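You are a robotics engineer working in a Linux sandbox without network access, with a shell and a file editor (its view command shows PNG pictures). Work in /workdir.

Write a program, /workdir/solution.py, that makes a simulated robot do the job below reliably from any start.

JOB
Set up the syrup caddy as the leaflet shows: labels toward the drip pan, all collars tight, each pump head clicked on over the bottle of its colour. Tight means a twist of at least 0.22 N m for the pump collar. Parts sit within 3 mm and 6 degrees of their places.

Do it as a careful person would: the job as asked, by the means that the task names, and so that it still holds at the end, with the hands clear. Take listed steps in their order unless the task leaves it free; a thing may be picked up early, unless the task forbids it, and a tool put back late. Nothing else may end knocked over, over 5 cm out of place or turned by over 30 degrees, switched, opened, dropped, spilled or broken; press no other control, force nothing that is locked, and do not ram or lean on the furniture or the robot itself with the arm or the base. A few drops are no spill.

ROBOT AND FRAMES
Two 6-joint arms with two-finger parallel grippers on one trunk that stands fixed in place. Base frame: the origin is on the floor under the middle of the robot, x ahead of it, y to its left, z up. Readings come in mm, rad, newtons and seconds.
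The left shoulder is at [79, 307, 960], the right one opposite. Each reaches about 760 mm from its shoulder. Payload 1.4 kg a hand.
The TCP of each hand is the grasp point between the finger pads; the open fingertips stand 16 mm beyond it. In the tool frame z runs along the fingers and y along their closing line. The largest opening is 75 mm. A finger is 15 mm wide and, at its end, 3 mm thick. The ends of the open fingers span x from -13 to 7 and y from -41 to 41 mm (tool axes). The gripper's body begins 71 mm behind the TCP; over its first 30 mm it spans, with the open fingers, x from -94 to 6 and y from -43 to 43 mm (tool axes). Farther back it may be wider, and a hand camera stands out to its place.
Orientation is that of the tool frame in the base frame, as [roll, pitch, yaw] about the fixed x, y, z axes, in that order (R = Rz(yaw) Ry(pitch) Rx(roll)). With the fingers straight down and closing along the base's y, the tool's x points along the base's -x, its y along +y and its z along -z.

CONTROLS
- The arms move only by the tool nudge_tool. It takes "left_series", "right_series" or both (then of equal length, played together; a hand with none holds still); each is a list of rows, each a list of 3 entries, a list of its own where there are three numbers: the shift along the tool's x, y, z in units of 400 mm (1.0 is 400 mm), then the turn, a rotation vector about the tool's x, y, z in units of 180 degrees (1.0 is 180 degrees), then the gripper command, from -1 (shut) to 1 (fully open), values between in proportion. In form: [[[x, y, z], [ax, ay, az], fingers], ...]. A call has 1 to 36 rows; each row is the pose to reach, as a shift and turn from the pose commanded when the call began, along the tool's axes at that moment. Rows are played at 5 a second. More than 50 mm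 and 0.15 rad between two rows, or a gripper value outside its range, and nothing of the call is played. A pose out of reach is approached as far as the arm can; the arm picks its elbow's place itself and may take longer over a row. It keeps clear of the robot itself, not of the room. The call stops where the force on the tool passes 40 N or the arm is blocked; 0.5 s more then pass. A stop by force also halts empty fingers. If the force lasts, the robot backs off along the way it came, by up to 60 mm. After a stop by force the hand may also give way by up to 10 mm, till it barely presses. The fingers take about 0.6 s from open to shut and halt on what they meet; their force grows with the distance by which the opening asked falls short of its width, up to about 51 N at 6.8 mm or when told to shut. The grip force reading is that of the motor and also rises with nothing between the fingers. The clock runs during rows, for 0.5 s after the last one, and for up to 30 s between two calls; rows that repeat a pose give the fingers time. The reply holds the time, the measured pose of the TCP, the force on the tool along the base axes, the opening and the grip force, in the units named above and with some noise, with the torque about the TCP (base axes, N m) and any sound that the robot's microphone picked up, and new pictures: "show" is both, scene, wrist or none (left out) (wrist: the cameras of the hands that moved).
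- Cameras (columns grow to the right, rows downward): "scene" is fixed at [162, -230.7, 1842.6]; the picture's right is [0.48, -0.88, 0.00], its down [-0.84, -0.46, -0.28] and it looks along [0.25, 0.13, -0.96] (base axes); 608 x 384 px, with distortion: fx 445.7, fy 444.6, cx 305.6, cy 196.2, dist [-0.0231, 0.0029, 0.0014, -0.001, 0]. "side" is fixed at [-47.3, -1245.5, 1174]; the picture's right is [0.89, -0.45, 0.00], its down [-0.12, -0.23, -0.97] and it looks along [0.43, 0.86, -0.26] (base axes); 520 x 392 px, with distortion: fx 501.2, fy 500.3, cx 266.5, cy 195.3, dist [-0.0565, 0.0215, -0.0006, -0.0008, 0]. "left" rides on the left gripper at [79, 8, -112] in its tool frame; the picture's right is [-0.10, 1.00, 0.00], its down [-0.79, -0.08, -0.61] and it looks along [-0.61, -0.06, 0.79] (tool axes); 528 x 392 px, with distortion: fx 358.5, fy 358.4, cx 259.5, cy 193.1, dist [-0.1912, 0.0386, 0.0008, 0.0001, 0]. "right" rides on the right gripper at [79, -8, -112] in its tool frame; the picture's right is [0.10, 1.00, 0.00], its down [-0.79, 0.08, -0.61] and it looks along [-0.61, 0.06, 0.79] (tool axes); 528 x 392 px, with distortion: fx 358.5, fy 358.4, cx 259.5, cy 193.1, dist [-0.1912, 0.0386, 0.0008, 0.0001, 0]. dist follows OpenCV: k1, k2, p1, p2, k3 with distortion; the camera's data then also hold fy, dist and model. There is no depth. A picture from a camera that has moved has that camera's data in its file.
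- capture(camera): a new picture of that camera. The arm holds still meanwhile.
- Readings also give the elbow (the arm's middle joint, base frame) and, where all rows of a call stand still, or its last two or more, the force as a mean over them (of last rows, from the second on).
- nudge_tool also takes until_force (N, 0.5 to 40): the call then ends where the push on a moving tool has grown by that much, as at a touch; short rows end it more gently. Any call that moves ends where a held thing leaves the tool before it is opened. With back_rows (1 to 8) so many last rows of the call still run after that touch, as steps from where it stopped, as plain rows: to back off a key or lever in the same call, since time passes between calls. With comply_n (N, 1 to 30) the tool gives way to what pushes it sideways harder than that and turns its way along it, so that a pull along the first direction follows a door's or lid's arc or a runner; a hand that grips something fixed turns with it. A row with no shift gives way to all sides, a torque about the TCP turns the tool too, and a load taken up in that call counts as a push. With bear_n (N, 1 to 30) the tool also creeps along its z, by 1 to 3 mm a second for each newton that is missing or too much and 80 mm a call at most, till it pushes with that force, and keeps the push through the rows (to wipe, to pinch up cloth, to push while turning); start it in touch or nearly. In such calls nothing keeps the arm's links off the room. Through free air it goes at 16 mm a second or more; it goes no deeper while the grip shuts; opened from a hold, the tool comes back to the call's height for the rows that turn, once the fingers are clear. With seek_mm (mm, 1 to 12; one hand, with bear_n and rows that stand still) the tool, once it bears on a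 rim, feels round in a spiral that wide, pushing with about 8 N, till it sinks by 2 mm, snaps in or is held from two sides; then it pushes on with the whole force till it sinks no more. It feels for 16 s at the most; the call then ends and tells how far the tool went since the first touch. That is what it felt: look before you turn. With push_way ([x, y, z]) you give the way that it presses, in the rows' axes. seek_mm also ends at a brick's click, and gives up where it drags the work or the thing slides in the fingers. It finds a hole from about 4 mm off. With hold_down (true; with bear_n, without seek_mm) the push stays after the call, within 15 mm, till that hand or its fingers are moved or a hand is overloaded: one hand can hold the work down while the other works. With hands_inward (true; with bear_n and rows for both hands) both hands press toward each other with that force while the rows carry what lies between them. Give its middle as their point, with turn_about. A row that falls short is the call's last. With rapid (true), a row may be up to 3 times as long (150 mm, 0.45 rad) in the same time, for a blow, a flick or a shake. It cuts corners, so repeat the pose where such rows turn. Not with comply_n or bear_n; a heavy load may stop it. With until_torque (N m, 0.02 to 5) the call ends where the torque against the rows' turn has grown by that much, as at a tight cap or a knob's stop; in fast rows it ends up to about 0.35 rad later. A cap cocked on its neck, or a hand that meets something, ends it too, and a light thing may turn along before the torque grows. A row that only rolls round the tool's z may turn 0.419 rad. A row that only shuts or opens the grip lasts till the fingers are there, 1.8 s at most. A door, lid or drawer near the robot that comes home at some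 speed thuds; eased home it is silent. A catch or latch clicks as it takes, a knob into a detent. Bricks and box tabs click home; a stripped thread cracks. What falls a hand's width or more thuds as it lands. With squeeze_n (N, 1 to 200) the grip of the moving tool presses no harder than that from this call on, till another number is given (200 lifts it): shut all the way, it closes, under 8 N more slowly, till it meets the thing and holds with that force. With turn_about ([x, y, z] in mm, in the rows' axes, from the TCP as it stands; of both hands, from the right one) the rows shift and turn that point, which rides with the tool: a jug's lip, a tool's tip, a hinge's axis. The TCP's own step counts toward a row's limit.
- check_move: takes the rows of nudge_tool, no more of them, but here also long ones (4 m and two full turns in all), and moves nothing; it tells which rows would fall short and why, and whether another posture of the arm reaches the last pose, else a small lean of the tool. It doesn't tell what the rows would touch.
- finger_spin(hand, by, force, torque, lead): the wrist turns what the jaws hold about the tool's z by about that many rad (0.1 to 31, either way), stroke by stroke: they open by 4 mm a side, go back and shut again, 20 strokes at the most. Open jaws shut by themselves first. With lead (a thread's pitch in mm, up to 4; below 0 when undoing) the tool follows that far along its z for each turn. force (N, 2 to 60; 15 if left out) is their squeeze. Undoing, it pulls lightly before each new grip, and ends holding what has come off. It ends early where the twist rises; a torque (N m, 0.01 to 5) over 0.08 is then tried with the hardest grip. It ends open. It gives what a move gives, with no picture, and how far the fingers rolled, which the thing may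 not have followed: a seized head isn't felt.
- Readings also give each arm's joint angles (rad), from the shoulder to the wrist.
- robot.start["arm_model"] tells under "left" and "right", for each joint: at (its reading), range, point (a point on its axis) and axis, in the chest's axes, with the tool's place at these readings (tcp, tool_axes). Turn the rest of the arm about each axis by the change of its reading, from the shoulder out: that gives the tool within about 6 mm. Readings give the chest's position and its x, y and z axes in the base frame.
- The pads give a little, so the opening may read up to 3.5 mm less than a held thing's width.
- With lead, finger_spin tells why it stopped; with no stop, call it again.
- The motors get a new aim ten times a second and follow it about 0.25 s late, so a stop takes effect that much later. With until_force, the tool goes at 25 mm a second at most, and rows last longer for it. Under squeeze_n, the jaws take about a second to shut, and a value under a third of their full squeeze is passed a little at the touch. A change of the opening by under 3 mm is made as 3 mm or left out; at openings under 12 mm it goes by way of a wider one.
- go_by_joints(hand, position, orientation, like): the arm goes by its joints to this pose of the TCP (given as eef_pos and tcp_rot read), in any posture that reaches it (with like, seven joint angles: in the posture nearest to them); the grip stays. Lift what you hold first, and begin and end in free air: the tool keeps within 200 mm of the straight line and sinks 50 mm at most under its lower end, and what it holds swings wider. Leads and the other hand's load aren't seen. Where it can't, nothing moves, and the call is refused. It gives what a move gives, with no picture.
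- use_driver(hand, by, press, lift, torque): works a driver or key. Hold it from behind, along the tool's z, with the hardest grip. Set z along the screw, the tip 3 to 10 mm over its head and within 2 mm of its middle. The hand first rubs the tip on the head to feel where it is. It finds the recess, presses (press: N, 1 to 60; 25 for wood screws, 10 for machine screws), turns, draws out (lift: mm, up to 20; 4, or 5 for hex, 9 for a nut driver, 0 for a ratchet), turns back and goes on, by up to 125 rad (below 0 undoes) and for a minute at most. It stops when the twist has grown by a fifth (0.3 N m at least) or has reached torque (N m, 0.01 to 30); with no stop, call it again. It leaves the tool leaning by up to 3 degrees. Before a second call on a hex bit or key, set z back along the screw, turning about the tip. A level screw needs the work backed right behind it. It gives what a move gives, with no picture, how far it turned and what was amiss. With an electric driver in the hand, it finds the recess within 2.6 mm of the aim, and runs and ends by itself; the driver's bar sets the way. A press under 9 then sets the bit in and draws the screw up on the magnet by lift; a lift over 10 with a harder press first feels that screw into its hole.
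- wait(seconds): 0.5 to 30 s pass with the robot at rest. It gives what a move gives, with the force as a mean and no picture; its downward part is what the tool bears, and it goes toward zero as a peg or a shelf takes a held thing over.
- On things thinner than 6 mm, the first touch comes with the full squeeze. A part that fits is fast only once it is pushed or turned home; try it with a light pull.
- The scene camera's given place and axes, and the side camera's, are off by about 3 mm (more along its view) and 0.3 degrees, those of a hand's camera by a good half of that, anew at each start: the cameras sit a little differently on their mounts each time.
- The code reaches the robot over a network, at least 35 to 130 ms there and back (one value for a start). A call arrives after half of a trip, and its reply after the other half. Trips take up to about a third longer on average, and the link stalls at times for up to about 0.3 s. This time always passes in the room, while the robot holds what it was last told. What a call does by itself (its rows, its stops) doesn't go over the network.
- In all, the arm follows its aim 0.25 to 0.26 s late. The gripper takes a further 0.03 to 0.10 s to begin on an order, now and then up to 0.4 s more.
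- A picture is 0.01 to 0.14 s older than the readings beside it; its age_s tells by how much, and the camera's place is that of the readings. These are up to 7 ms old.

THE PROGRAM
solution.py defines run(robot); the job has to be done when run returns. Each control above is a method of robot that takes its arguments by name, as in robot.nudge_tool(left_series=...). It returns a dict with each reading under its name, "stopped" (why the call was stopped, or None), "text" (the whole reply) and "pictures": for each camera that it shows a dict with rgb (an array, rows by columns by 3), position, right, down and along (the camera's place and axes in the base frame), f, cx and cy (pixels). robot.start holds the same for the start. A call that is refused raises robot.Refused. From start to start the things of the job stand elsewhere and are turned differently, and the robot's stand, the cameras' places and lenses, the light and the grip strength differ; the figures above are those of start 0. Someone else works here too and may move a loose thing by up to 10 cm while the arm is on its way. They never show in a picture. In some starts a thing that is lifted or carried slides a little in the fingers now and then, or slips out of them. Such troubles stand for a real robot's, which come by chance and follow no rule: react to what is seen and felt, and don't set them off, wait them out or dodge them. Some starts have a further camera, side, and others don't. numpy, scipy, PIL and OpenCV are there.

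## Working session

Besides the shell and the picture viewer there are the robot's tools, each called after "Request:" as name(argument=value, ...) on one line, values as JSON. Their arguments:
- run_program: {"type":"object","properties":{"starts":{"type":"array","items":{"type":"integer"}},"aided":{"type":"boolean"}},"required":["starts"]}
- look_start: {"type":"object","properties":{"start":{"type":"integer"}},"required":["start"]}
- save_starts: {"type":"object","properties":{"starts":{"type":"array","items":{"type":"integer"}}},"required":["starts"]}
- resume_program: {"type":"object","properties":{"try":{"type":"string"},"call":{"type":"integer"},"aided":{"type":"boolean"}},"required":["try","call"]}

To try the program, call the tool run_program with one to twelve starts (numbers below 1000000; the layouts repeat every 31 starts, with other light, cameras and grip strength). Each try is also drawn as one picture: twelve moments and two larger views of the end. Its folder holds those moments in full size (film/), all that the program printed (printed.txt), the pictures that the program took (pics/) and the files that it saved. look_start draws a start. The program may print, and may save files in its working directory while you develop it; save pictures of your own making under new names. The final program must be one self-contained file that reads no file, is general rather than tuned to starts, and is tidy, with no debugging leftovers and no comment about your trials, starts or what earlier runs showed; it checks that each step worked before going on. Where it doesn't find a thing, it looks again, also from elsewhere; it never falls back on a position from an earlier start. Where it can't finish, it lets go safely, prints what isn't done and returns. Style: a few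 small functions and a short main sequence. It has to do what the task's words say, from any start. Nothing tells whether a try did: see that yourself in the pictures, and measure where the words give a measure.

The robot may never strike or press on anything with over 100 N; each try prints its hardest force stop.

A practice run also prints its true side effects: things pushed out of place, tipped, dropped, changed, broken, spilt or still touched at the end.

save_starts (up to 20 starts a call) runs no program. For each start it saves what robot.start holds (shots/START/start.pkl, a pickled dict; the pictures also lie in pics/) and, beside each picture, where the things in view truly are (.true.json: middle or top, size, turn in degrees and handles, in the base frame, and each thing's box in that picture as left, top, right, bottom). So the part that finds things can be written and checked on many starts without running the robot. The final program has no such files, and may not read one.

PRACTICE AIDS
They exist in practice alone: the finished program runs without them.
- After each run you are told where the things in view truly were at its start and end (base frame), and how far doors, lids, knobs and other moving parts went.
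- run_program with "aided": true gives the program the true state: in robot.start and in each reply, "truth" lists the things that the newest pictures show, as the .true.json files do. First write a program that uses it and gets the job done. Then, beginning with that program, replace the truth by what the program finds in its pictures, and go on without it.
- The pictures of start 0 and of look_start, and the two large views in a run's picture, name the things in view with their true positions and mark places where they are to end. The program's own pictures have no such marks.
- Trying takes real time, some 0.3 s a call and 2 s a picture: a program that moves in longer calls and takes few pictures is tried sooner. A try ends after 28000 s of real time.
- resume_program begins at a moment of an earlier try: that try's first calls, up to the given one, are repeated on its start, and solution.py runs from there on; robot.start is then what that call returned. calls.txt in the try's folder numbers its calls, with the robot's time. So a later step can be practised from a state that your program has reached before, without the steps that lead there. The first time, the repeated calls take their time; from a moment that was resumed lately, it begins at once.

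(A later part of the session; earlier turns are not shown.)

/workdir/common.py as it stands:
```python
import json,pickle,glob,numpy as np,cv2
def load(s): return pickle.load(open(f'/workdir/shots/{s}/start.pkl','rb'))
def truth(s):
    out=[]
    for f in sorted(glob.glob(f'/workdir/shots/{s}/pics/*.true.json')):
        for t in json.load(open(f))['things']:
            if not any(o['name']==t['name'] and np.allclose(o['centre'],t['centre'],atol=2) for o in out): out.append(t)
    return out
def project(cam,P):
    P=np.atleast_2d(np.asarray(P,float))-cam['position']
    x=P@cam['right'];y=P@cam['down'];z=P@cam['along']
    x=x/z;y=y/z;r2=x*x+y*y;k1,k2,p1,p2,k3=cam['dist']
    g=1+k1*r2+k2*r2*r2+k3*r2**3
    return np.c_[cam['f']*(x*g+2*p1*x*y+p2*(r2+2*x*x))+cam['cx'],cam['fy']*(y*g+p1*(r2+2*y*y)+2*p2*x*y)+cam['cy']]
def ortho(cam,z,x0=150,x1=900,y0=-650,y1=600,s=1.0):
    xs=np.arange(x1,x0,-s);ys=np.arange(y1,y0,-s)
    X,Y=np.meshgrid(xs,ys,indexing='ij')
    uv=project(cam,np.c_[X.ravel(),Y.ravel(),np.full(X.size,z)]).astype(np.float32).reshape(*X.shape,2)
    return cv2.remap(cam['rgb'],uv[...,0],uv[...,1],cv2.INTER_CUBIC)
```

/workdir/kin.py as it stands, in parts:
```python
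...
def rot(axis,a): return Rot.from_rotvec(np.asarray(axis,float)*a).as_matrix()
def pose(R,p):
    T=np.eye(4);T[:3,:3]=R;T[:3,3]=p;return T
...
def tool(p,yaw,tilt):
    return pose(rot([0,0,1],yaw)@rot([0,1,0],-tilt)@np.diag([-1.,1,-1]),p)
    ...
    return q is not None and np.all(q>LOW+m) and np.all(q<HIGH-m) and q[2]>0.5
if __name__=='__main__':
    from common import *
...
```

```bash
cd /workdir; cat > lib0.py <<'E'
import pickle,os
class Arm:
    def __init__(s,robot,side,log):
        s.r=robot;s.side=side;s.log=log;s.last=robot.start;s.cmd=s.meas();s.grip=1.0
    def q(s): return np.delete(np.array(s.last[s.side+'_joint angles']),2)
    def meas(s):
        return pose(Rot.from_euler('xyz',s.last[s.side+'_tcp_rot']).as_matrix(),s.last[s.side+'_eef_pos'])
    def row(s,T,g):
        D=np.linalg.inv(s.cmd)@T
        return [list(map(float,D[:3,3]/400)),list(map(float,Rot.from_matrix(D[:3,:3]).as_rotvec()/np.pi)),float(g)]
    def go(s,T,grip=None,step=40,hold=1,**kw):
        g=s.grip if grip is None else grip;s.grip=g
        A=s.cmd;w=Rot.from_matrix(A[:3,:3].T@T[:3,:3]).as_rotvec();d=T[:3,3]-A[:3,3]
        n=int(max(1,np.ceil(np.linalg.norm(d)/step),np.ceil(np.linalg.norm(w)/(0.13*step/40))))
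        Ts=[pose(A[:3,:3]@Rot.from_rotvec(w*k/n).as_matrix(),A[:3,3]+d*k/n) for k in range(1,n+1)]+[T]*hold
        while Ts:
            part,Ts=Ts[:36],Ts[36:]
            s.last=s.r.nudge_tool(**{s.side+'_series':[s.row(X,g) for X in part]},**kw)
            s.cmd=part[-1]
            if s.last['stopped']: print('STOP',s.last['stopped']);break
        s.note('go')
        return s.last
    def note(s,tag):
        M=s.meas();E=np.linalg.inv(s.cmd)@M
        print(tag,s.side,'t',s.last['clock'],'cmd',s.cmd[:3,3].round(1),'err',(M[:3,3]-s.cmd[:3,3]).round(1),np.degrees(Rot.from_matrix(M[:3,:3]@s.cmd[:3,:3].T).as_rotvec()).round(2),'F',s.last[s.side+'_ft_force'],'M',s.last[s.side+'_moment'],'w',s.last[s.side+'_width'],s.last[s.side+'_gripper_force'])
        s.log.append(dict(tag=tag,side=s.side,cmd=s.cmd.copy(),reply=s.last))
    def snap(s,cam=None):
        s.last=s.r.capture(camera=cam or s.side);s.log.append(dict(tag='snap',side=s.side,cmd=s.cmd.copy(),reply=s.last));return s.last
E
cat > mk.sh <<'E'
#!/bin/bash
# build an experiment as solution.py
sed '/^if __name__/,$d' kin.py > solution.py; cat lib0.py "$1" >> solution.py
E
chmod +x mk.sh
cat > e1.py <<'E'
def run(robot):
    log=[];print(os.getcwd(),[k for k in robot.start], [m for m in dir(robot) if not m.startswith('_')])
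    R=Arm(robot,'right',log);L=Arm(robot,'left',log);d=np.radians
    try:
        R.go(tool([300,-300,1000],0,0));print(R.last['text']);print(list(R.last))
        r=R.snap();print(r['text']);print(list(r),list(r['pictures']))
        R.go(tool([450,-250,1000],d(10),d(15)));R.snap()
        R.go(tool([520,-230,900],d(10),d(15)));R.snap();R.snap('side');R.snap('scene')
        R.go(tool([580,-250,950],d(0),d(35)));R.snap();R.snap('side')
        R.go(tool([580,-380,950],d(0),d(35)));R.snap()
        R.go(tool([480,-440,930],d(-10),d(20)));R.snap()
        R.go(tool([400,-300,900],d(10),d(0)));R.snap()
        R.go(tool([390,-220,810],d(10),d(0)));R.snap()
        R.go(tool([330,-390,810],d(10),d(0)));R.snap()
        R.go(tool([330,-390,900],d(10),d(0)));R.snap()
        L.go(tool([420,150,950],d(-20),d(10)));L.snap()
        L.go(tool([420,120,850],d(-20),d(10)));L.snap()
        L.go(tool([380,50,950],d(-90),d(20)));L.snap()
        L.go(tool([420,120,950],d(-20),d(10)));L.snap()
    finally:
        pickle.dump(log,open('log.pkl','wb'))
E
./mk.sh e1.py
```

```text
(no output)
```

Request:
run_program(starts=[0], aided=true)

```text
start 0: the program ran to its end; ended at 26 s after 31 calls; force stops 0; side effects: none; picture: runs/004_start0/film.png
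truly, at the start (base frame, mm): syrup caddy middle [529.0, -218.0, 761.0], turned -92.0 degrees; yellow syrup bottle middle [502.0, -42.0, 803.0], turned 173.0 degrees; syrup pump middle [479.0, -461.0, 819.0], turned -79.0 degrees; red syrup bottle middle [548.0, 140.0, 803.0], turned 167.0 degrees; syrup pump middle [538.0, -449.0, 819.0], turned -79.0 degrees; blue syrup bottle middle [589.0, 34.0, 803.0], turned 38.0 degrees; syrup pump middle [597.0, -438.0, 819.0], turned -79.0 degrees; steel drip pan middle [333.0, -394.0, 749.0], turned 99.0 degrees; pump collar middle [404.0, 84.0, 748.0], turned -157.0 degrees; yellow pump head middle [475.0, 151.0, 752.0], turned -18.0 degrees; pump collar middle [370.0, -253.0, 748.0], turned 165.0 degrees; red pump head middle [435.0, -38.0, 752.0], turned -11.0 degrees; pump collar middle [408.0, -181.0, 748.0], turned -61.0 degrees; blue pump head middle [367.0, 3.0, 752.0], turned -20.0 degrees; white welcome box right back ear middle [385.0, 476.0, 741.0], turned to 0.0 degrees (shut 90.0, open 0.0); white welcome box right lid wing middle [394.0, 362.0, 741.0], turned to 0.0 degrees (shut 90.0, open 0.0)
truly, at the end (base frame, mm): syrup caddy middle [529.0, -218.0, 761.0], turned -92.0 degrees; yellow syrup bottle middle [502.0, -42.0, 803.0], turned 173.0 degrees; syrup pump middle [479.0, -461.0, 819.0], turned -79.0 degrees; red syrup bottle middle [548.0, 140.0, 803.0], turned 167.0 degrees; syrup pump middle [538.0, -449.0, 819.0], turned -79.0 degrees; blue syrup bottle middle [589.0, 34.0, 803.0], turned 38.0 degrees; syrup pump middle [597.0, -438.0, 819.0], turned -79.0 degrees; steel drip pan middle [333.0, -394.0, 749.0], turned 99.0 degrees; pump collar middle [404.0, 84.0, 748.0], turned -157.0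 degrees; yellow pump head middle [475.0, 151.0, 752.0], turned -18.0 degrees; pump collar middle [370.0, -253.0, 748.0], turned 165.0 degrees; red pump head middle [435.0, -38.0, 752.0], turned -11.0 degrees; pump collar middle [408.0, -181.0, 748.0], turned -61.0 degrees; blue pump head middle [367.0, 3.0, 752.0], turned -20.0 degrees; pump rack middle [538.0, -449.0, 796.0], turned 11.0 degrees; white welcome box lid flap middle [495.0, 259.0, 741.0], turned to 0.0 degrees (shut 90.0, open 0.0)
truly, parts that move: white welcome box right back ear turns from 90 (shut) to 0 (open) degrees: 0 at the start, 0 to 0 on the way, 0 at the end; white welcome box right lid wing turns from 90 (shut) to 0 (open) degrees: 0 at the start, 0 to 0 on the way, 0 at the end; white welcome box lid flap turns from 90 (shut) to 0 (open) degrees: 0 at the start, 0 to 0 on the way, 0 at the end
-0.03]
right_width: 75.0
right_gripper_force: 0.1
right_joint angles: [0.002, 0.035, 0.0, 1.71, 1.407, 1.569, -0.003]
right_elbow: [88.9, -300.0, 1224.0]
right joints allow a turn about the tool's z of: [2.094, -2.094]
chest position: [-0.1, -0.0, 960.1]
chest axes: [[1.0, 0.0, 0.0], [0.0, 1.0, 0.0], [0.0, 0.0, 1.0]]
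['stopped', 'text', 'clock', 'left_eef_pos', 'left_tcp_rot', 'left_ft_force', 'left_moment', 'left_width', 'left_gripper_force', 'left_joint angles', 'left_elbow', 'right_eef_pos', 'right_tcp_rot', 'right_ft_force', 'right_moment', 'right_width', 'right_gripper_force', 'right_joint angles', 'right_elbow', "right joints allow a turn about the tool's z of", 'chest position', 'chest axes', 'truth', 'pictures']
taken
['stopped', 'text', 'taken', 'truth', 'pictures'] ['right']
go right t 3.6 cmd [ 450. -250. 1000.] err [-3.7 -1.6  3.8] [-0.06  0.21 -0.69] F [-2.6, -0.8, -1.1] M [0.0, 0.04, -0.03] w 75.0 0.0
go right t 5.2 cmd [ 520. -230.  900.] err [-2.6 -3.8  5.9] [-0.13  0.26  0.09] F [-5.0, -1.0, -1.0] M [-0.02, 0.02, 0.02] w 75.0 0.0
go right t 6.7 cmd [ 580. -250.  950.] err [ 3.1  3.6 -6.1] [-0.03  1.08  0.88] F [2.7, 1.1, -0.5] M [0.03, 0.02, 0.05] w 75.0 0.1
go right t 8.4 cmd [ 580. -380.  950.] err [-2.3 -0.6 -1.5] [-0.26  0.28 -0.68] F [-1.6, 0.5, -1.3] M [-0.01, 0.0, -0.03] w 75.0 0.1
go right t 9.8 cmd [ 480. -440.  930.] err [ 2.5  0.7 -5.2] [ 0.67 -0.11  0.13] F [2.1, -1.6, 0.5] M [0.0, -0.01, 0.0] w 75.0 0.0
go right t 11.6 cmd [ 400. -300.  900.] err [4.  3.8 0.2] [ 0.44 -0.62  0.29] F [3.4, -0.2, 0.6] M [0.02, -0.01, 0.03] w 75.0 0.0
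go right t 13.2 cmd [ 390. -220.  810.] err [1.8 2.2 6.6] [ 0.85 -0.66  0.18] F [0.0, -0.2, 1.0] M [0.02, 0.02, 0.02] w 75.0 0.1
go right t 15.0 cmd [ 330. -390.  810.] err [-1.3  5.4 -1.7] [ 0.33  0.64 -0.4 ] F [2.3, 0.4, -0.1] M [-0.01, 0.01, -0.03] w 75.0 0.1
go right t 16.4 cmd [ 330. -390.  900.] err [-0.1  3.3 -5. ] [ 0.33  0.64 -0.29] F [0.8, -1.1, -1.1] M [0.01, 0.01, 0.01] w 75.0 0.1
go left t 18.8 cmd [420. 150. 950.] err [-5.2  1.3  1.2] [-0.23  0.61 -0.28] F [-2.1, 1.5, -1.8] M [-0.04, 0.04, -0.04] w 75.0 0.1
go left t 20.2 cmd [420. 120. 850.] err [1.  0.3 9. ] [-0.83 -0.03 -0.17] F [1.0, -0.3, 0.2] M [-0.02, 0.06, -0.03] w 75.0 0.1
go left t 23.0 cmd [380.  50. 950.] err [ 1.2  4.6 -7.9] [0.92 0.47 1.05] F [0.8, 0.5, -1.0] M [0.01, -0.04, -0.01] w 75.0 0.0
go left t 25.8 cmd [420. 120. 950.] err [-0.5 -3.4  1.5] [-0.49 -0.58 -0.94] F [-2.3, 2.2, -0.1] M [-0.01, -0.04, -0.01] w 75.0 0.1
```

```bash
cd /workdir; ls . runs/004_start0 runs/004_start0/pics | head -120 | tr '\n' ' '; head -c 900 runs/004_start0/printed.txt; head -5 runs/004_start0/calls.txt | cut -c1-300
```

```text
.: common.py e1.py k0.py kin.py lib0.py mk.sh pics runs shots solution.py start0 view  runs/004_start0: calls.txt film film.png log.pkl pics printed.txt solution.py  runs/004_start0/pics: 000_left.json 000_left.png 000_right.json 000_right.png 000_scene.json 000_scene.png 000_side.json 000_side.png 002_right.json 002_right.png 004_right.json 004_right.png 007_right.json 007_right.png 008_side.json 008_side.png 009_scene.json 009_scene.png 011_right.json 011_right.png 012_side.json 012_side.png 014_right.json 014_right.png 016_right.json 016_right.png 019_right.json 019_right.png 021_right.json 021_right.png 023_right.json 023_right.png 025_right.json 025_right.png 028_left.json 028_left.png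 030_left.json 030_left.png 032_left.json 032_left.png 035_left.json 035_left.png /workdir/runs/004_start0 ['stopped', 'text', 'clock', 'left_eef_pos', 'left_tcp_rot', 'left_ft_force', 'left_moment', 'left_width', 'left_gripper_force', 'left_joint angles', 'left_elbow', 'right_eef_pos', 'right_tcp_rot', 'right_ft_force', 'right_moment', 'right_width', 'right_gripper_force', 'right_joint angles', 'right_elbow', 'chest position', 'chest axes', 'truth', 'pictures', 'arm_model'] ['Refused', 'start']
go right t 2.0 cmd [ 300. -300. 1000.] err [-5.7  0.6  0.5] [0.09 0.63 0.26] F [-0.4, -0.7, -0.3] M [0.0, 0.04, -0.03] w 75.0 0.1
clock: 2.0
left_eef_pos: [292.6, 411.7, 979.0]
left_tcp_rot: [3.126, -0.016, -3.136]
left_ft_force: [0.4, 0.8, 0.1]
left_moment: [-0.02, -0.01, 0.01]
left_width: 75.0
left_gripper_force: 0.1
left_joint angles: [-0.374, 0.108, 0.0, 1.719, 1.325, 1.592, -0.367]
left_elbow: [105.0, 318.1, 1222.0]
right_eef_pos: [294.3, -299.4, 1000.5]
right_tcp_rot: [31 2.0 s nudge_tool
2 2.0 s capture
3 3.6 s nudge_tool
4 3.6 s capture
5 5.2 s nudge_tool
```

```bash
cd /workdir; cat > mont.py <<'E'
import sys,cv2,numpy as np,os
def mont(ims,cols,scale=1.0,names=None):
    out=[]
    h=max(i.shape[0] for i in ims);w=max(i.shape[1] for i in ims)
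    for k,im in enumerate(ims):
        c=np.zeros((h,w,3),np.uint8);c[:im.shape[0],:im.shape[1]]=im
        c=cv2.resize(c,None,fx=scale,fy=scale,interpolation=cv2.INTER_CUBIC if scale>1 else cv2.INTER_AREA)
        if names: cv2.putText(c,str(names[k]),(3,14),0,0.5,(0,255,255),1)
        out.append(c)
    while len(out)%cols: out.append(out[0]*0)
    return np.vstack([np.hstack(out[i:i+cols]) for i in range(0,len(out),cols)])
if __name__=='__main__':
    cols=int(sys.argv[1]);sc=float(sys.argv[2]);fs=sys.argv[3:]
    cv2.imwrite('/workdir/view/a.png',mont([cv2.imread(f) for f in fs],cols,sc,[os.path.basename(f)[:-4] for f in fs]))
E
cd runs/004_start0/pics; python3 /workdir/mont.py 3 1.1 004_right.png 007_right.png 008_side.png 011_right.png 014_right.png 016_right.png 021_right.png 023_right.png 030_left.png
```

```text
(no output)
```

View /workdir/view/a.png

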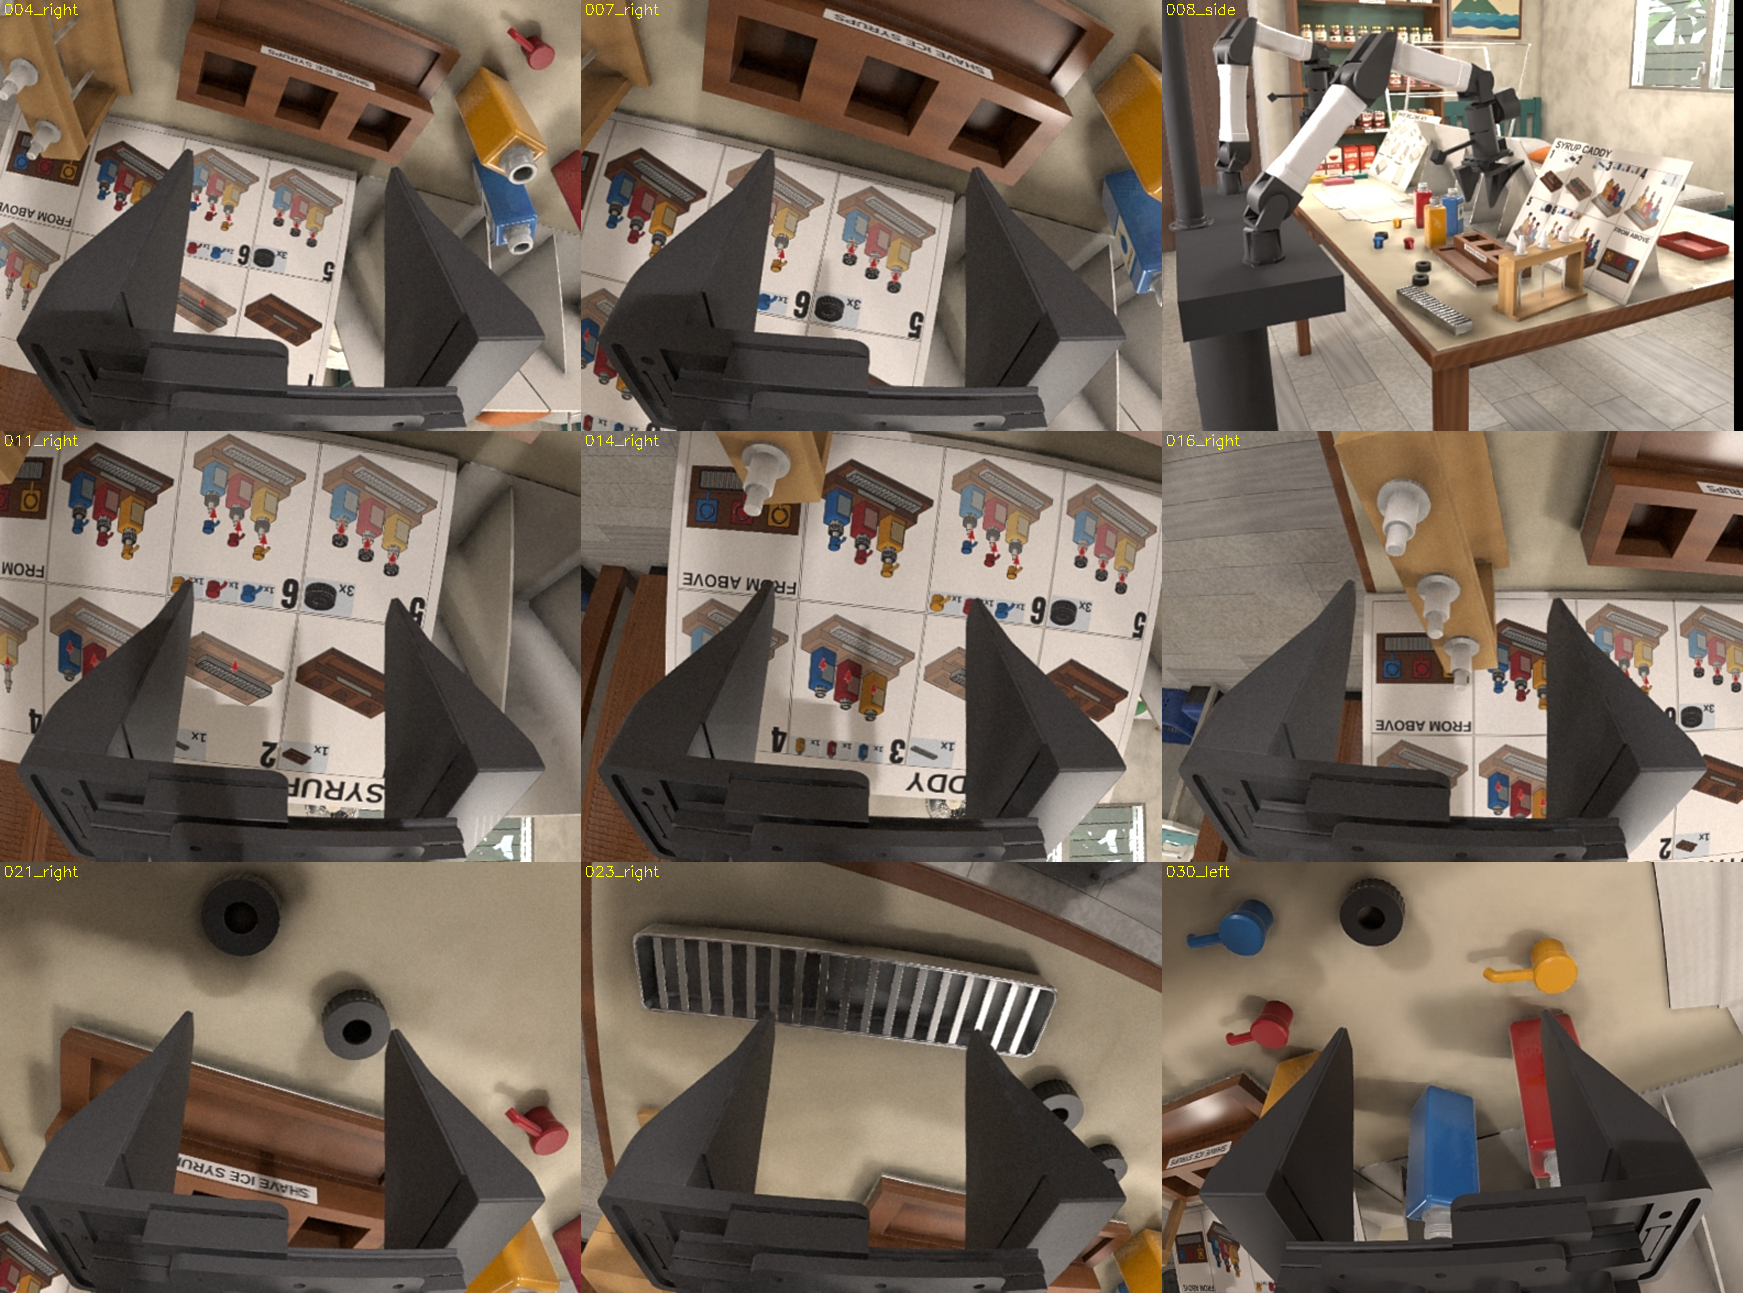

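```bash
cd /workdir; cat > t1.py <<'E'
from common import *
from kin import *
np.set_printoptions(precision=1,suppress=True,linewidth=160)
log=pickle.load(open('runs/004_start0/log.pkl','rb'))
for e in log:
    if e['tag']!='snap': continue
    r=e['reply'];c=list(r['pictures'])[0];cam=r['pictures'][c]
    print(c,type(r['truth']),str(r['truth'])[:700] if e is log[1] else '')
    if e is log[5] or c=='scene':
      for t in r['truth']:
        if 'size' not in t: continue
        a=np.radians(t['yaw']);C=np.array([[i,j,k] for i in(-.5,.5) for j in(-.5,.5) for k in(-.5,.5)])*t['size']@rot([0,0,1],a).T+t['centre']
        uv=project(cam,C);print('  ',t['name'],t.get('box'),uv.min(0),uv.max(0))
E
python3 t1.py
```

```text
right <class 'list'> [{'name': 'syrup caddy', 'centre': [529.0, -218.0, 761.0], 'size': [240.0, 130.0, 42.0], 'yaw': -92.0, 'tilt': 0, 'foot_top_z': [740.0, 782.0]}, {'name': 'yellow syrup bottle', 'centre': [502.0, -42.0, 803.0], 'size': [46.0, 46.0, 126.0], 'yaw': 173.0, 'tilt': 0, 'foot_top_z': [740.0, 866.0]}, {'name': 'syrup pump', 'centre': [479.0, -461.0, 819.0], 'size': [24.0, 24.0, 134.0], 'yaw': -79.0, 'tilt': 0, 'foot_top_z': [752.0, 886.0]}, {'name': 'red syrup bottle', 'centre': [548.0, 140.0, 803.0], 'size': [46.0, 46.0, 126.0], 'yaw': 167.0, 'tilt': 0, 'foot_top_z': [740.0, 866.0]}, {'name': 'syrup pump', 'centre': [538.0, -449.0, 819.0], 'size': [24.0, 24.0, 134.0], 'yaw': -79.0, 'tilt': 0, 'foot
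right <class 'list'> 
right <class 'list'> 
   syrup caddy None [  98.9 -121.9] [490.1 155.1]
   yellow syrup bottle None [454.9  26.2] [614.9 203.6]
   syrup pump None [-6182.1 -2581.2] [ -55.8 -107.2]
   red syrup bottle None [551.1 127.2] [680.  261.2]
   syrup pump None [-358.2  -39.9] [ -8.5 108.5]
   blue syrup bottle None [468.  129.2] [569.7 270.8]
   syrup pump None [-133.2   35.3] [ 17.6 185.4]
   steel drip pan None [-1258024. -1792513.] [  616.7 -1878. ]
   pump collar None [647.9 -47. ] [853.9  44.1]
   yellow pump head None [618.2  79.4] [683.2 140.1]
   pump collar None [ 262.9 -956.1] [ 412.7 -217.7]
   red pump head None [513.4 -44.8] [603.   41.5]
   pump collar None [ 374.  -185.1] [453.8 -95.6]
   blue pump head None [ 675.6 -349.3] [1042.2  -40.6]
   pump rack None [-11043.9  -6282. ] [ 55.6 169.7]
   syrup caddy leaflet None [-1373.7    85.5] [367.1 688.8]
side <class 'list'> 
scene <class 'list'> 
   syrup caddy None [316.1 146.5] [425.9 239.2]
   yellow syrup bottle None [290.2 142.4] [317.5 184.4]
   syrup pump None [443.3 239.1] [474.6 261.5]
   red syrup bottle None [233.8  94.6] [265.  139.6]
   syrup pump None [448.3 213.5] [479.7 238.4]
   blue syrup bottle None [282.6 102. ] [304.5 142.5]
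   syrup pump None [453.5 189. ] [485.  216.1]
   steel drip pan None [356.6 273.4] [442.5 317.9]
   pump collar None [235.  173.1] [251.1 189.4]
   yellow pump head None [223.3 134.7] [246.4 159.1]
   pump collar None [343.3 243.8] [364.3 265.1]
   red pump head None [278.1 180.2] [302.  204.1]
   pump collar None [327.4 220. ] [342.5 235.2]
   blue pump head None [251.3 194.7] [274.6 220. ]
   pump rack None [430.6 181.6] [490.7 273.7]
   syrup caddy leaflet None [356.9  19.8] [587.9 207.9]
right <class 'list'> 
side <class 'list'> 
right <class 'list'> 
right <class 'list'> 
right <class 'list'> 
right <class 'list'> 
right <class 'list'> 
right <class 'list'> 
left <class 'list'> 
left <class 'list'> 
left <class 'list'> 
left <class 'list'> 
```

```bash
cd /workdir; python3 - <<'E'
import re
s=open('lib0.py').read()
s=s.replace("s.last=s.r.capture(camera=cam or s.side);s.log.append(dict(tag='snap',side=s.side,cmd=s.cmd.copy(),reply=s.last));return s.last",
"r=s.r.capture(camera=cam or s.side);s.log.append(dict(tag='snap',side=s.side,cmd=s.cmd.copy(),reply=r,state=s.last));return r")
s+='''
def look(side,target,yaw,tilt,dist,up=18):
    """tool pose with the target at that distance, so many degrees above the picture's middle"""
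    T=tool([0,0,0],np.radians(yaw),np.radians(tilt));a=np.radians(37.6-up)
    p=np.array([79,8*SIGN[side],-112])+dist*np.array([-np.sin(a),0,np.cos(a)])
    T[:3,3]=np.array(target,float)-T[:3,:3]@p
    if not ok(side,T): print('NOT OK',target,yaw,tilt,dist,T[:3,3])
    return T
def things(r,name): return [t for t in r['truth'] if t['name']==name]
'''
open('lib0.py','w').write(s)
E
cat > e2.py <<'E'
def run(robot):
    log=[]
    R=Arm(robot,'right',log);L=Arm(robot,'left',log);d=np.radians
    def views(A,target,lst):
        for v in lst:
            T=look(A.side,target,*v)
            if ok(A.side,T) and T[2,3]>800: A.go(T);A.snap()
    try:
        R.go(tool([300,-300,1000],0,0))
        views(R,[525,-195,865],[(0,10,200),(10,35,200),(60,30,180),(-60,25,180)])
        R.go(tool([380,-200,1000],0,d(10)))
        views(R,[466,-205,860],[(10,20,170),(10,45,165),(70,40,165)])
        R.go(tool([380,-200,1000],0,d(10)))
        views(R,[372,-53,750],[(40,0,300),(0,5,250),(80,0,230),(20,25,220)])
        R.go(tool([400,-100,950],d(30),d(20)))
        views(R,[539,25,770],[(35,25,330),(10,25,280),(60,30,280),(30,35,230)])
        R.go(tool([300,-300,1000],0,0))
        views(L,[401,195,830],[(-20,0,280),(-20,20,240),(-80,20,240),(40,20,240)])
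        L.go(tool([350,330,1000],0,0))
        views(L,[508,362,750],[(0,10,260),(0,10,195),(50,10,195),(-50,10,195)])
        L.go(tool([480,250,950],0,d(15)))
        views(L,[545,219,750],[(0,15,260),(0,15,195),(50,25,195),(90,25,195)])
        L.go(tool([480,250,950],0,d(15)))
        views(L,[608,469,830],[(20,30,240),(20,50,200),(-30,40,200)])
        L.go(tool([480,300,1000],0,d(15)))
        L.go(tool([300,350,1000],0,0))
        R.go(tool([450,-100,950],d(30),d(25)))
        R.go(tool([565,-52,830],d(25),d(35)),grip=-1);R.snap();R.snap('side')
        R.go(tool([570,-52,785],d(25),d(35)),step=10,until_force=10);R.snap();R.snap('side')
        R.go(tool([470,-52,785],d(25),d(35)),step=8);R.snap();R.snap('side')
        R.go(tool([470,-52,900],d(25),d(35)));R.snap();R.snap('scene')
    finally:
        pickle.dump(log,open('log.pkl','wb'))
E
./mk.sh e2.py
```

```text
(no output)
```

Request:
run_program(starts=[10], aided=true)

```text
start 10: the program ran to its end; ended at 101 s after 83 calls; force stops 0; side effects: none; picture: runs/005_start10/film.png
truly, at the start (base frame, mm): syrup caddy middle [539.0, 25.0, 761.0], turned -95.0 degrees; yellow syrup bottle middle [330.0, 349.0, 803.0], turned 61.0 degrees; syrup pump middle [466.0, -205.0, 819.0], turned -80.0 degrees; red syrup bottle middle [401.0, 195.0, 803.0], turned -132.0 degrees; syrup pump middle [525.0, -195.0, 819.0], turned -80.0 degrees; blue syrup bottle middle [608.0, 469.0, 803.0], turned 180.0 degrees; syrup pump middle [584.0, -184.0, 819.0], turned -80.0 degrees; steel drip pan middle [372.0, -53.0, 749.0], turned -87.0 degrees; pump collar middle [508.0, 362.0, 748.0], turned 64.0 degrees; yellow pump head middle [545.0, 219.0, 752.0], turned 93.0 degrees;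 pump collar middle [333.0, 276.0, 748.0], turned 40.0 degrees; red pump head middle [328.0, 167.0, 752.0], turned -17.0 degrees; pump collar middle [463.0, 294.0, 748.0], turned 61.0 degrees; blue pump head middle [372.0, 442.0, 752.0], turned -90.0 degrees; white welcome box right lid wing middle [395.0, 612.0, 741.0], turned to 0.0 degrees (shut 90.0, open 0.0); white welcome box lid flap middle [495.0, 509.0, 741.0], turned to 0.0 degrees (shut 90.0, open 0.0)
truly, at the end (base frame, mm): syrup caddy middle [536.0, 25.0, 761.0], turned -97.0 degrees; yellow syrup bottle middle [330.0, 349.0, 803.0], turned 61.0 degrees; syrup pump middle [466.0, -205.0, 819.0], turned -80.0 degrees; red syrup bottle middle [401.0, 195.0, 803.0], turned -132.0 degrees; syrup pump middle [525.0, -195.0, 819.0], turned -80.0 degrees; blue syrup bottle middle [608.0, 469.0, 803.0], turned 180.0 degrees; syrup pump middle [584.0, -184.0, 819.0], turned -80.0 degrees; steel drip pan middle [372.0, -53.0, 749.0], turned -87.0 degrees; pump collar middle [508.0, 362.0, 748.0], turned 64.0 degrees; yellow pump head middle [545.0, 219.0, 752.0], turned 93.0 degrees; pump collar middle [333.0, 276.0, 748.0], turned 40.0 degrees; red pump head middle [328.0, 167.0, 752.0], turned -17.0 degrees; pump collar middle [463.0, 294.0, 748.0], turned 61.0 degrees; blue pump head middle [372.0, 442.0, 752.0], turned -90.0 degrees; pump rack middle [525.0, -195.0, 796.0], turned 10.0 degrees; syrup caddy leaflet middle [754.0, -75.0, 873.0], turned -90.0 degrees
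truly, parts that move: white welcome box right lid wing turns from 90 (shut) to 0 (open) degrees: 0 at the start, 0 to 0 on the way, 0 at the end; white welcome box lid flap turns from 90 (shut) to 0 (open) degrees: 0 at the start, 0 to 0 on the way, 0 at the end; white welcome box lid turns from 90 (shut) to 0 (open) degrees: 0 at the start, 0 to 0 on the way, 0 at the end; white welcome box left lid wing turns from 90 (shut) to 0 (open) degrees: 0 at the start, 0 to 0 on the way, 0 at the end
0.0
go left t 60.7 cmd [508.9 354.  823. ] err [-3.2 -0.2  3.9] [ 0.48  0.09 -0.01] F [-4.1, 0.3, 0.6] M [-0.01, 0.03, 0.02] w 74.9 0.1
go left t 63.0 cmd [514.7 357.6 823. ] err [ 0.5 -3.6  4.3] [-0.49 -0.44 -0.81] F [-3.7, 0.2, 0.1] M [-0.03, 0.0, -0.01] w 74.9 0.1
go left t 66.7 cmd [502.5 356.1 823. ] err [-1.6  3.1 -5.9] [0.44 0.86 0.51] F [5.0, 1.0, -1.1] M [0.03, 0.03, 0.02] w 74.9 0.1
go left t 68.9 cmd [480. 250. 950.] err [ 0.   0.7 -6.3] [-0.36  0.79 -0.19] F [-3.5, 0.3, -2.0] M [-0.02, 0.01, -0.05] w 74.9 0.1
go left t 70.3 cmd [502.7 211.  876.3] err [-0.7 -0.5  7.6] [-0.7  -0.47 -0.4 ] F [0.4, 0.9, 0.4] M [0.03, 0.04, -0.07] w 74.9 0.0
go left t 71.5 cmd [539.6 211.  822.8] err [-5.6 -2.8  3.7] [-0.48  0.39 -0.16] F [-3.8, -0.6, -0.2] M [-0.02, 0.03, 0.04] w 74.9 0.2
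go left t 73.8 cmd [539.6 200.1 820.7] err [-2.2  1.1 -4.4] [-0.33  0.52 -0.03] F [-3.4, 2.2, 0.3] M [-0.02, -0.05, -0.02] w 74.9 0.0
go left t 75.8 cmd [553.  201.  820.7] err [0.2 0.4 5.3] [-0.02 -0.65 -0.2 ] F [-4.0, 1.5, -1.4] M [-0.02, 0.02, -0.03] w 74.9 0.0
go left t 79.2 cmd [480. 250. 950.] err [-0.6 -0.4 -7.4] [0.75 0.91 0.29] F [-0.4, -0.3, -0.8] M [0.01, -0.06, 0.06] w 74.9 0.0
go left t 81.2 cmd [555.9 441.5 928.1] err [-4.  -2.6  1.4] [ 0.07  0.49 -0.18] F [-5.9, -2.0, -2.0] M [0.03, 0.04, 0.0] w 74.9 0.1
go left t 82.7 cmd [562.9 444.1 888.2] err [ 0.9 -0.5 -6.1] [-0.68  0.71 -0.09] F [2.0, 0.3, 0.4] M [-0.02, 0.07, 0.04] w 74.9 0.1
go left t 84.9 cmd [569.4 482.1 896.2] err [-0.5 -1.2  3.6] [ 0.4  -0.49  0.16] F [-3.9, -2.2, -0.4] M [0.02, 0.02, 0.0] w 74.9 0.0
go left t 86.9 cmd [ 480.  300. 1000.] err [-0.4  1.1 -7.4] [-0.64  0.51 -0.43] F [-1.2, 0.5, -1.2] M [-0.04, -0.03, -0.07] w 74.9 0.0
go left t 88.7 cmd [ 300.  350. 1000.] err [ 2.6 -0.1 -0.9] [-0.32 -0.4   0.2 ] F [2.8, -0.2, 2.1] M [-0.03, -0.01, 0.03] w 74.9 0.1
go right t 90.9 cmd [ 450. -100.  950.] err [-1.8 -2.4  1.4] [-0.11  0.03 -0.55] F [0.0, -0.5, 0.0] M [-0.04, 0.0, -0.03] w 74.9 0.1
go right t 92.7 cmd [565. -52. 830.] err [-4.1  3.4  5.9] [0.4  0.31 0.88] F [-4.0, -2.7, 0.3] M [0.02, 0.0, 0.05] w 0.0 41.3
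go right t 95.3 cmd [570. -52. 785.] err [ 0.5  4.5 10.5] [ 0.69 -0.32  0.48] F [-1.0, 0.4, 1.8] M [0.01, 0.03, 0.01] w 0.0 41.5
go right t 98.9 cmd [470. -52. 785.] err [ 6.1 -2.3 -1.9] [-0.58 -1.04 -0.5 ] F [1.1, 0.4, -1.2] M [-0.04, -0.08, 0.01] w 0.0 41.5
go right t 100.6 cmd [470. -52. 900.] err [ 2.  -4.  -9.2] [-1.12  0.67 -0.43] F [-0.5, 1.0, -0.8] M [-0.02, -0.02, 0.03] w 0.0 42.3
```

```bash
cd /workdir; grep NOT runs/005_start10/printed.txt; cd runs/005_start10/pics; ls *.png | tr '\n' ' '; python3 /workdir/mont.py 4 0.9 $(ls *_right.png | sed -n 2,17p)
```

```text
000_left.png 000_right.png 000_scene.png 000_side.png 003_right.png 006_right.png 008_right.png 011_right.png 014_right.png 017_right.png 019_right.png 023_right.png 025_right.png 028_right.png 030_right.png 034_right.png 036_right.png 038_right.png 041_right.png 045_left.png 047_left.png 049_left.png 052_left.png 055_left.png 058_left.png 060_left.png 063_left.png 066_left.png 068_left.png 071_left.png 073_left.png 077_left.png 079_left.png 082_left.png 088_right.png 089_side.png 091_right.png 092_side.png 095_right.png 096_side.png 098_right.png 099_scene.png 
```

View /workdir/view/a.png

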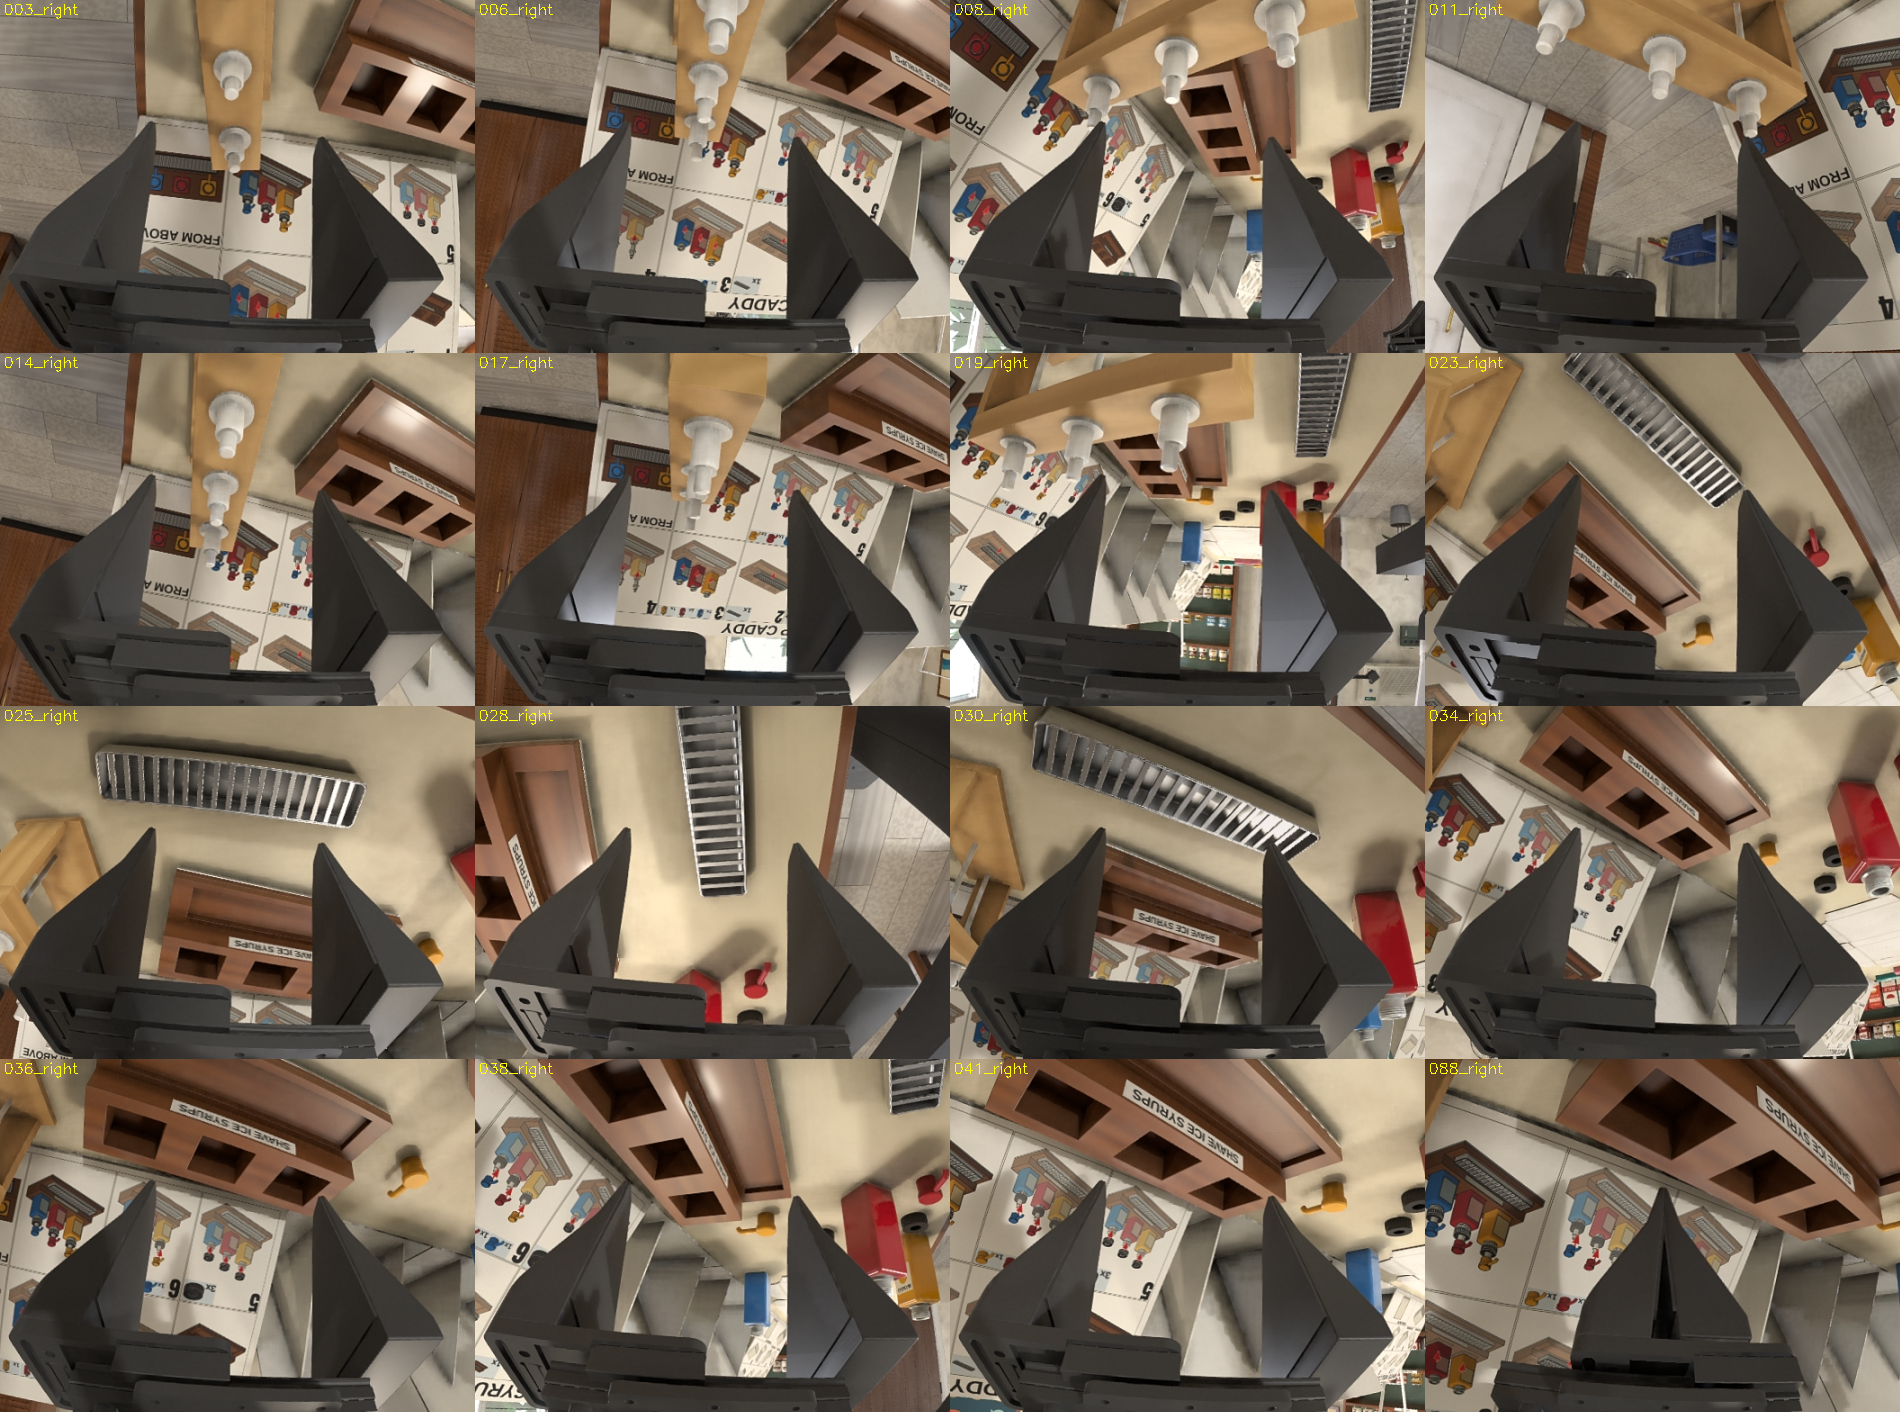

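```bash
cd /workdir; python3 - <<'E'
import cv2,glob
from mont import mont
fs=sorted(glob.glob('runs/005_start10/pics/*_left.png'))[1:]
ims=[cv2.imread(f)[0:190,170:350][::-1,::-1] for f in fs]
fs2=['runs/005_start10/pics/0%s_right.png'%k for k in ('14','17','19')]
ims+=[cv2.imread(f)[0:190,170:350][::-1,::-1] for f in fs2]
cv2.imwrite('view/a.png',mont(ims,6,1.75,[f[-13:-4] for f in fs+fs2]))
E
cat > e3.py <<'E'
def run(robot):
    log=[]
    R=Arm(robot,'right',log);L=Arm(robot,'left',log);d=np.radians
    try:
        R.go(tool([450,-100,950],d(30),d(25)))
        R.go(tool([572,20,830],d(30),d(35)),grip=-1)
        R.go(tool([578,20,765],d(30),d(35)),step=10,until_force=10);R.snap();R.snap('side')
        R.go(tool([490,20,765],d(30),d(30)),step=8);R.snap();R.snap('side')
        R.go(tool([490,20,900],d(30),d(30)));R.snap();R.snap('scene')
    finally:
        pickle.dump(log,open('log.pkl','wb'))
E
./mk.sh e3.py
```

```text
(no output)
```

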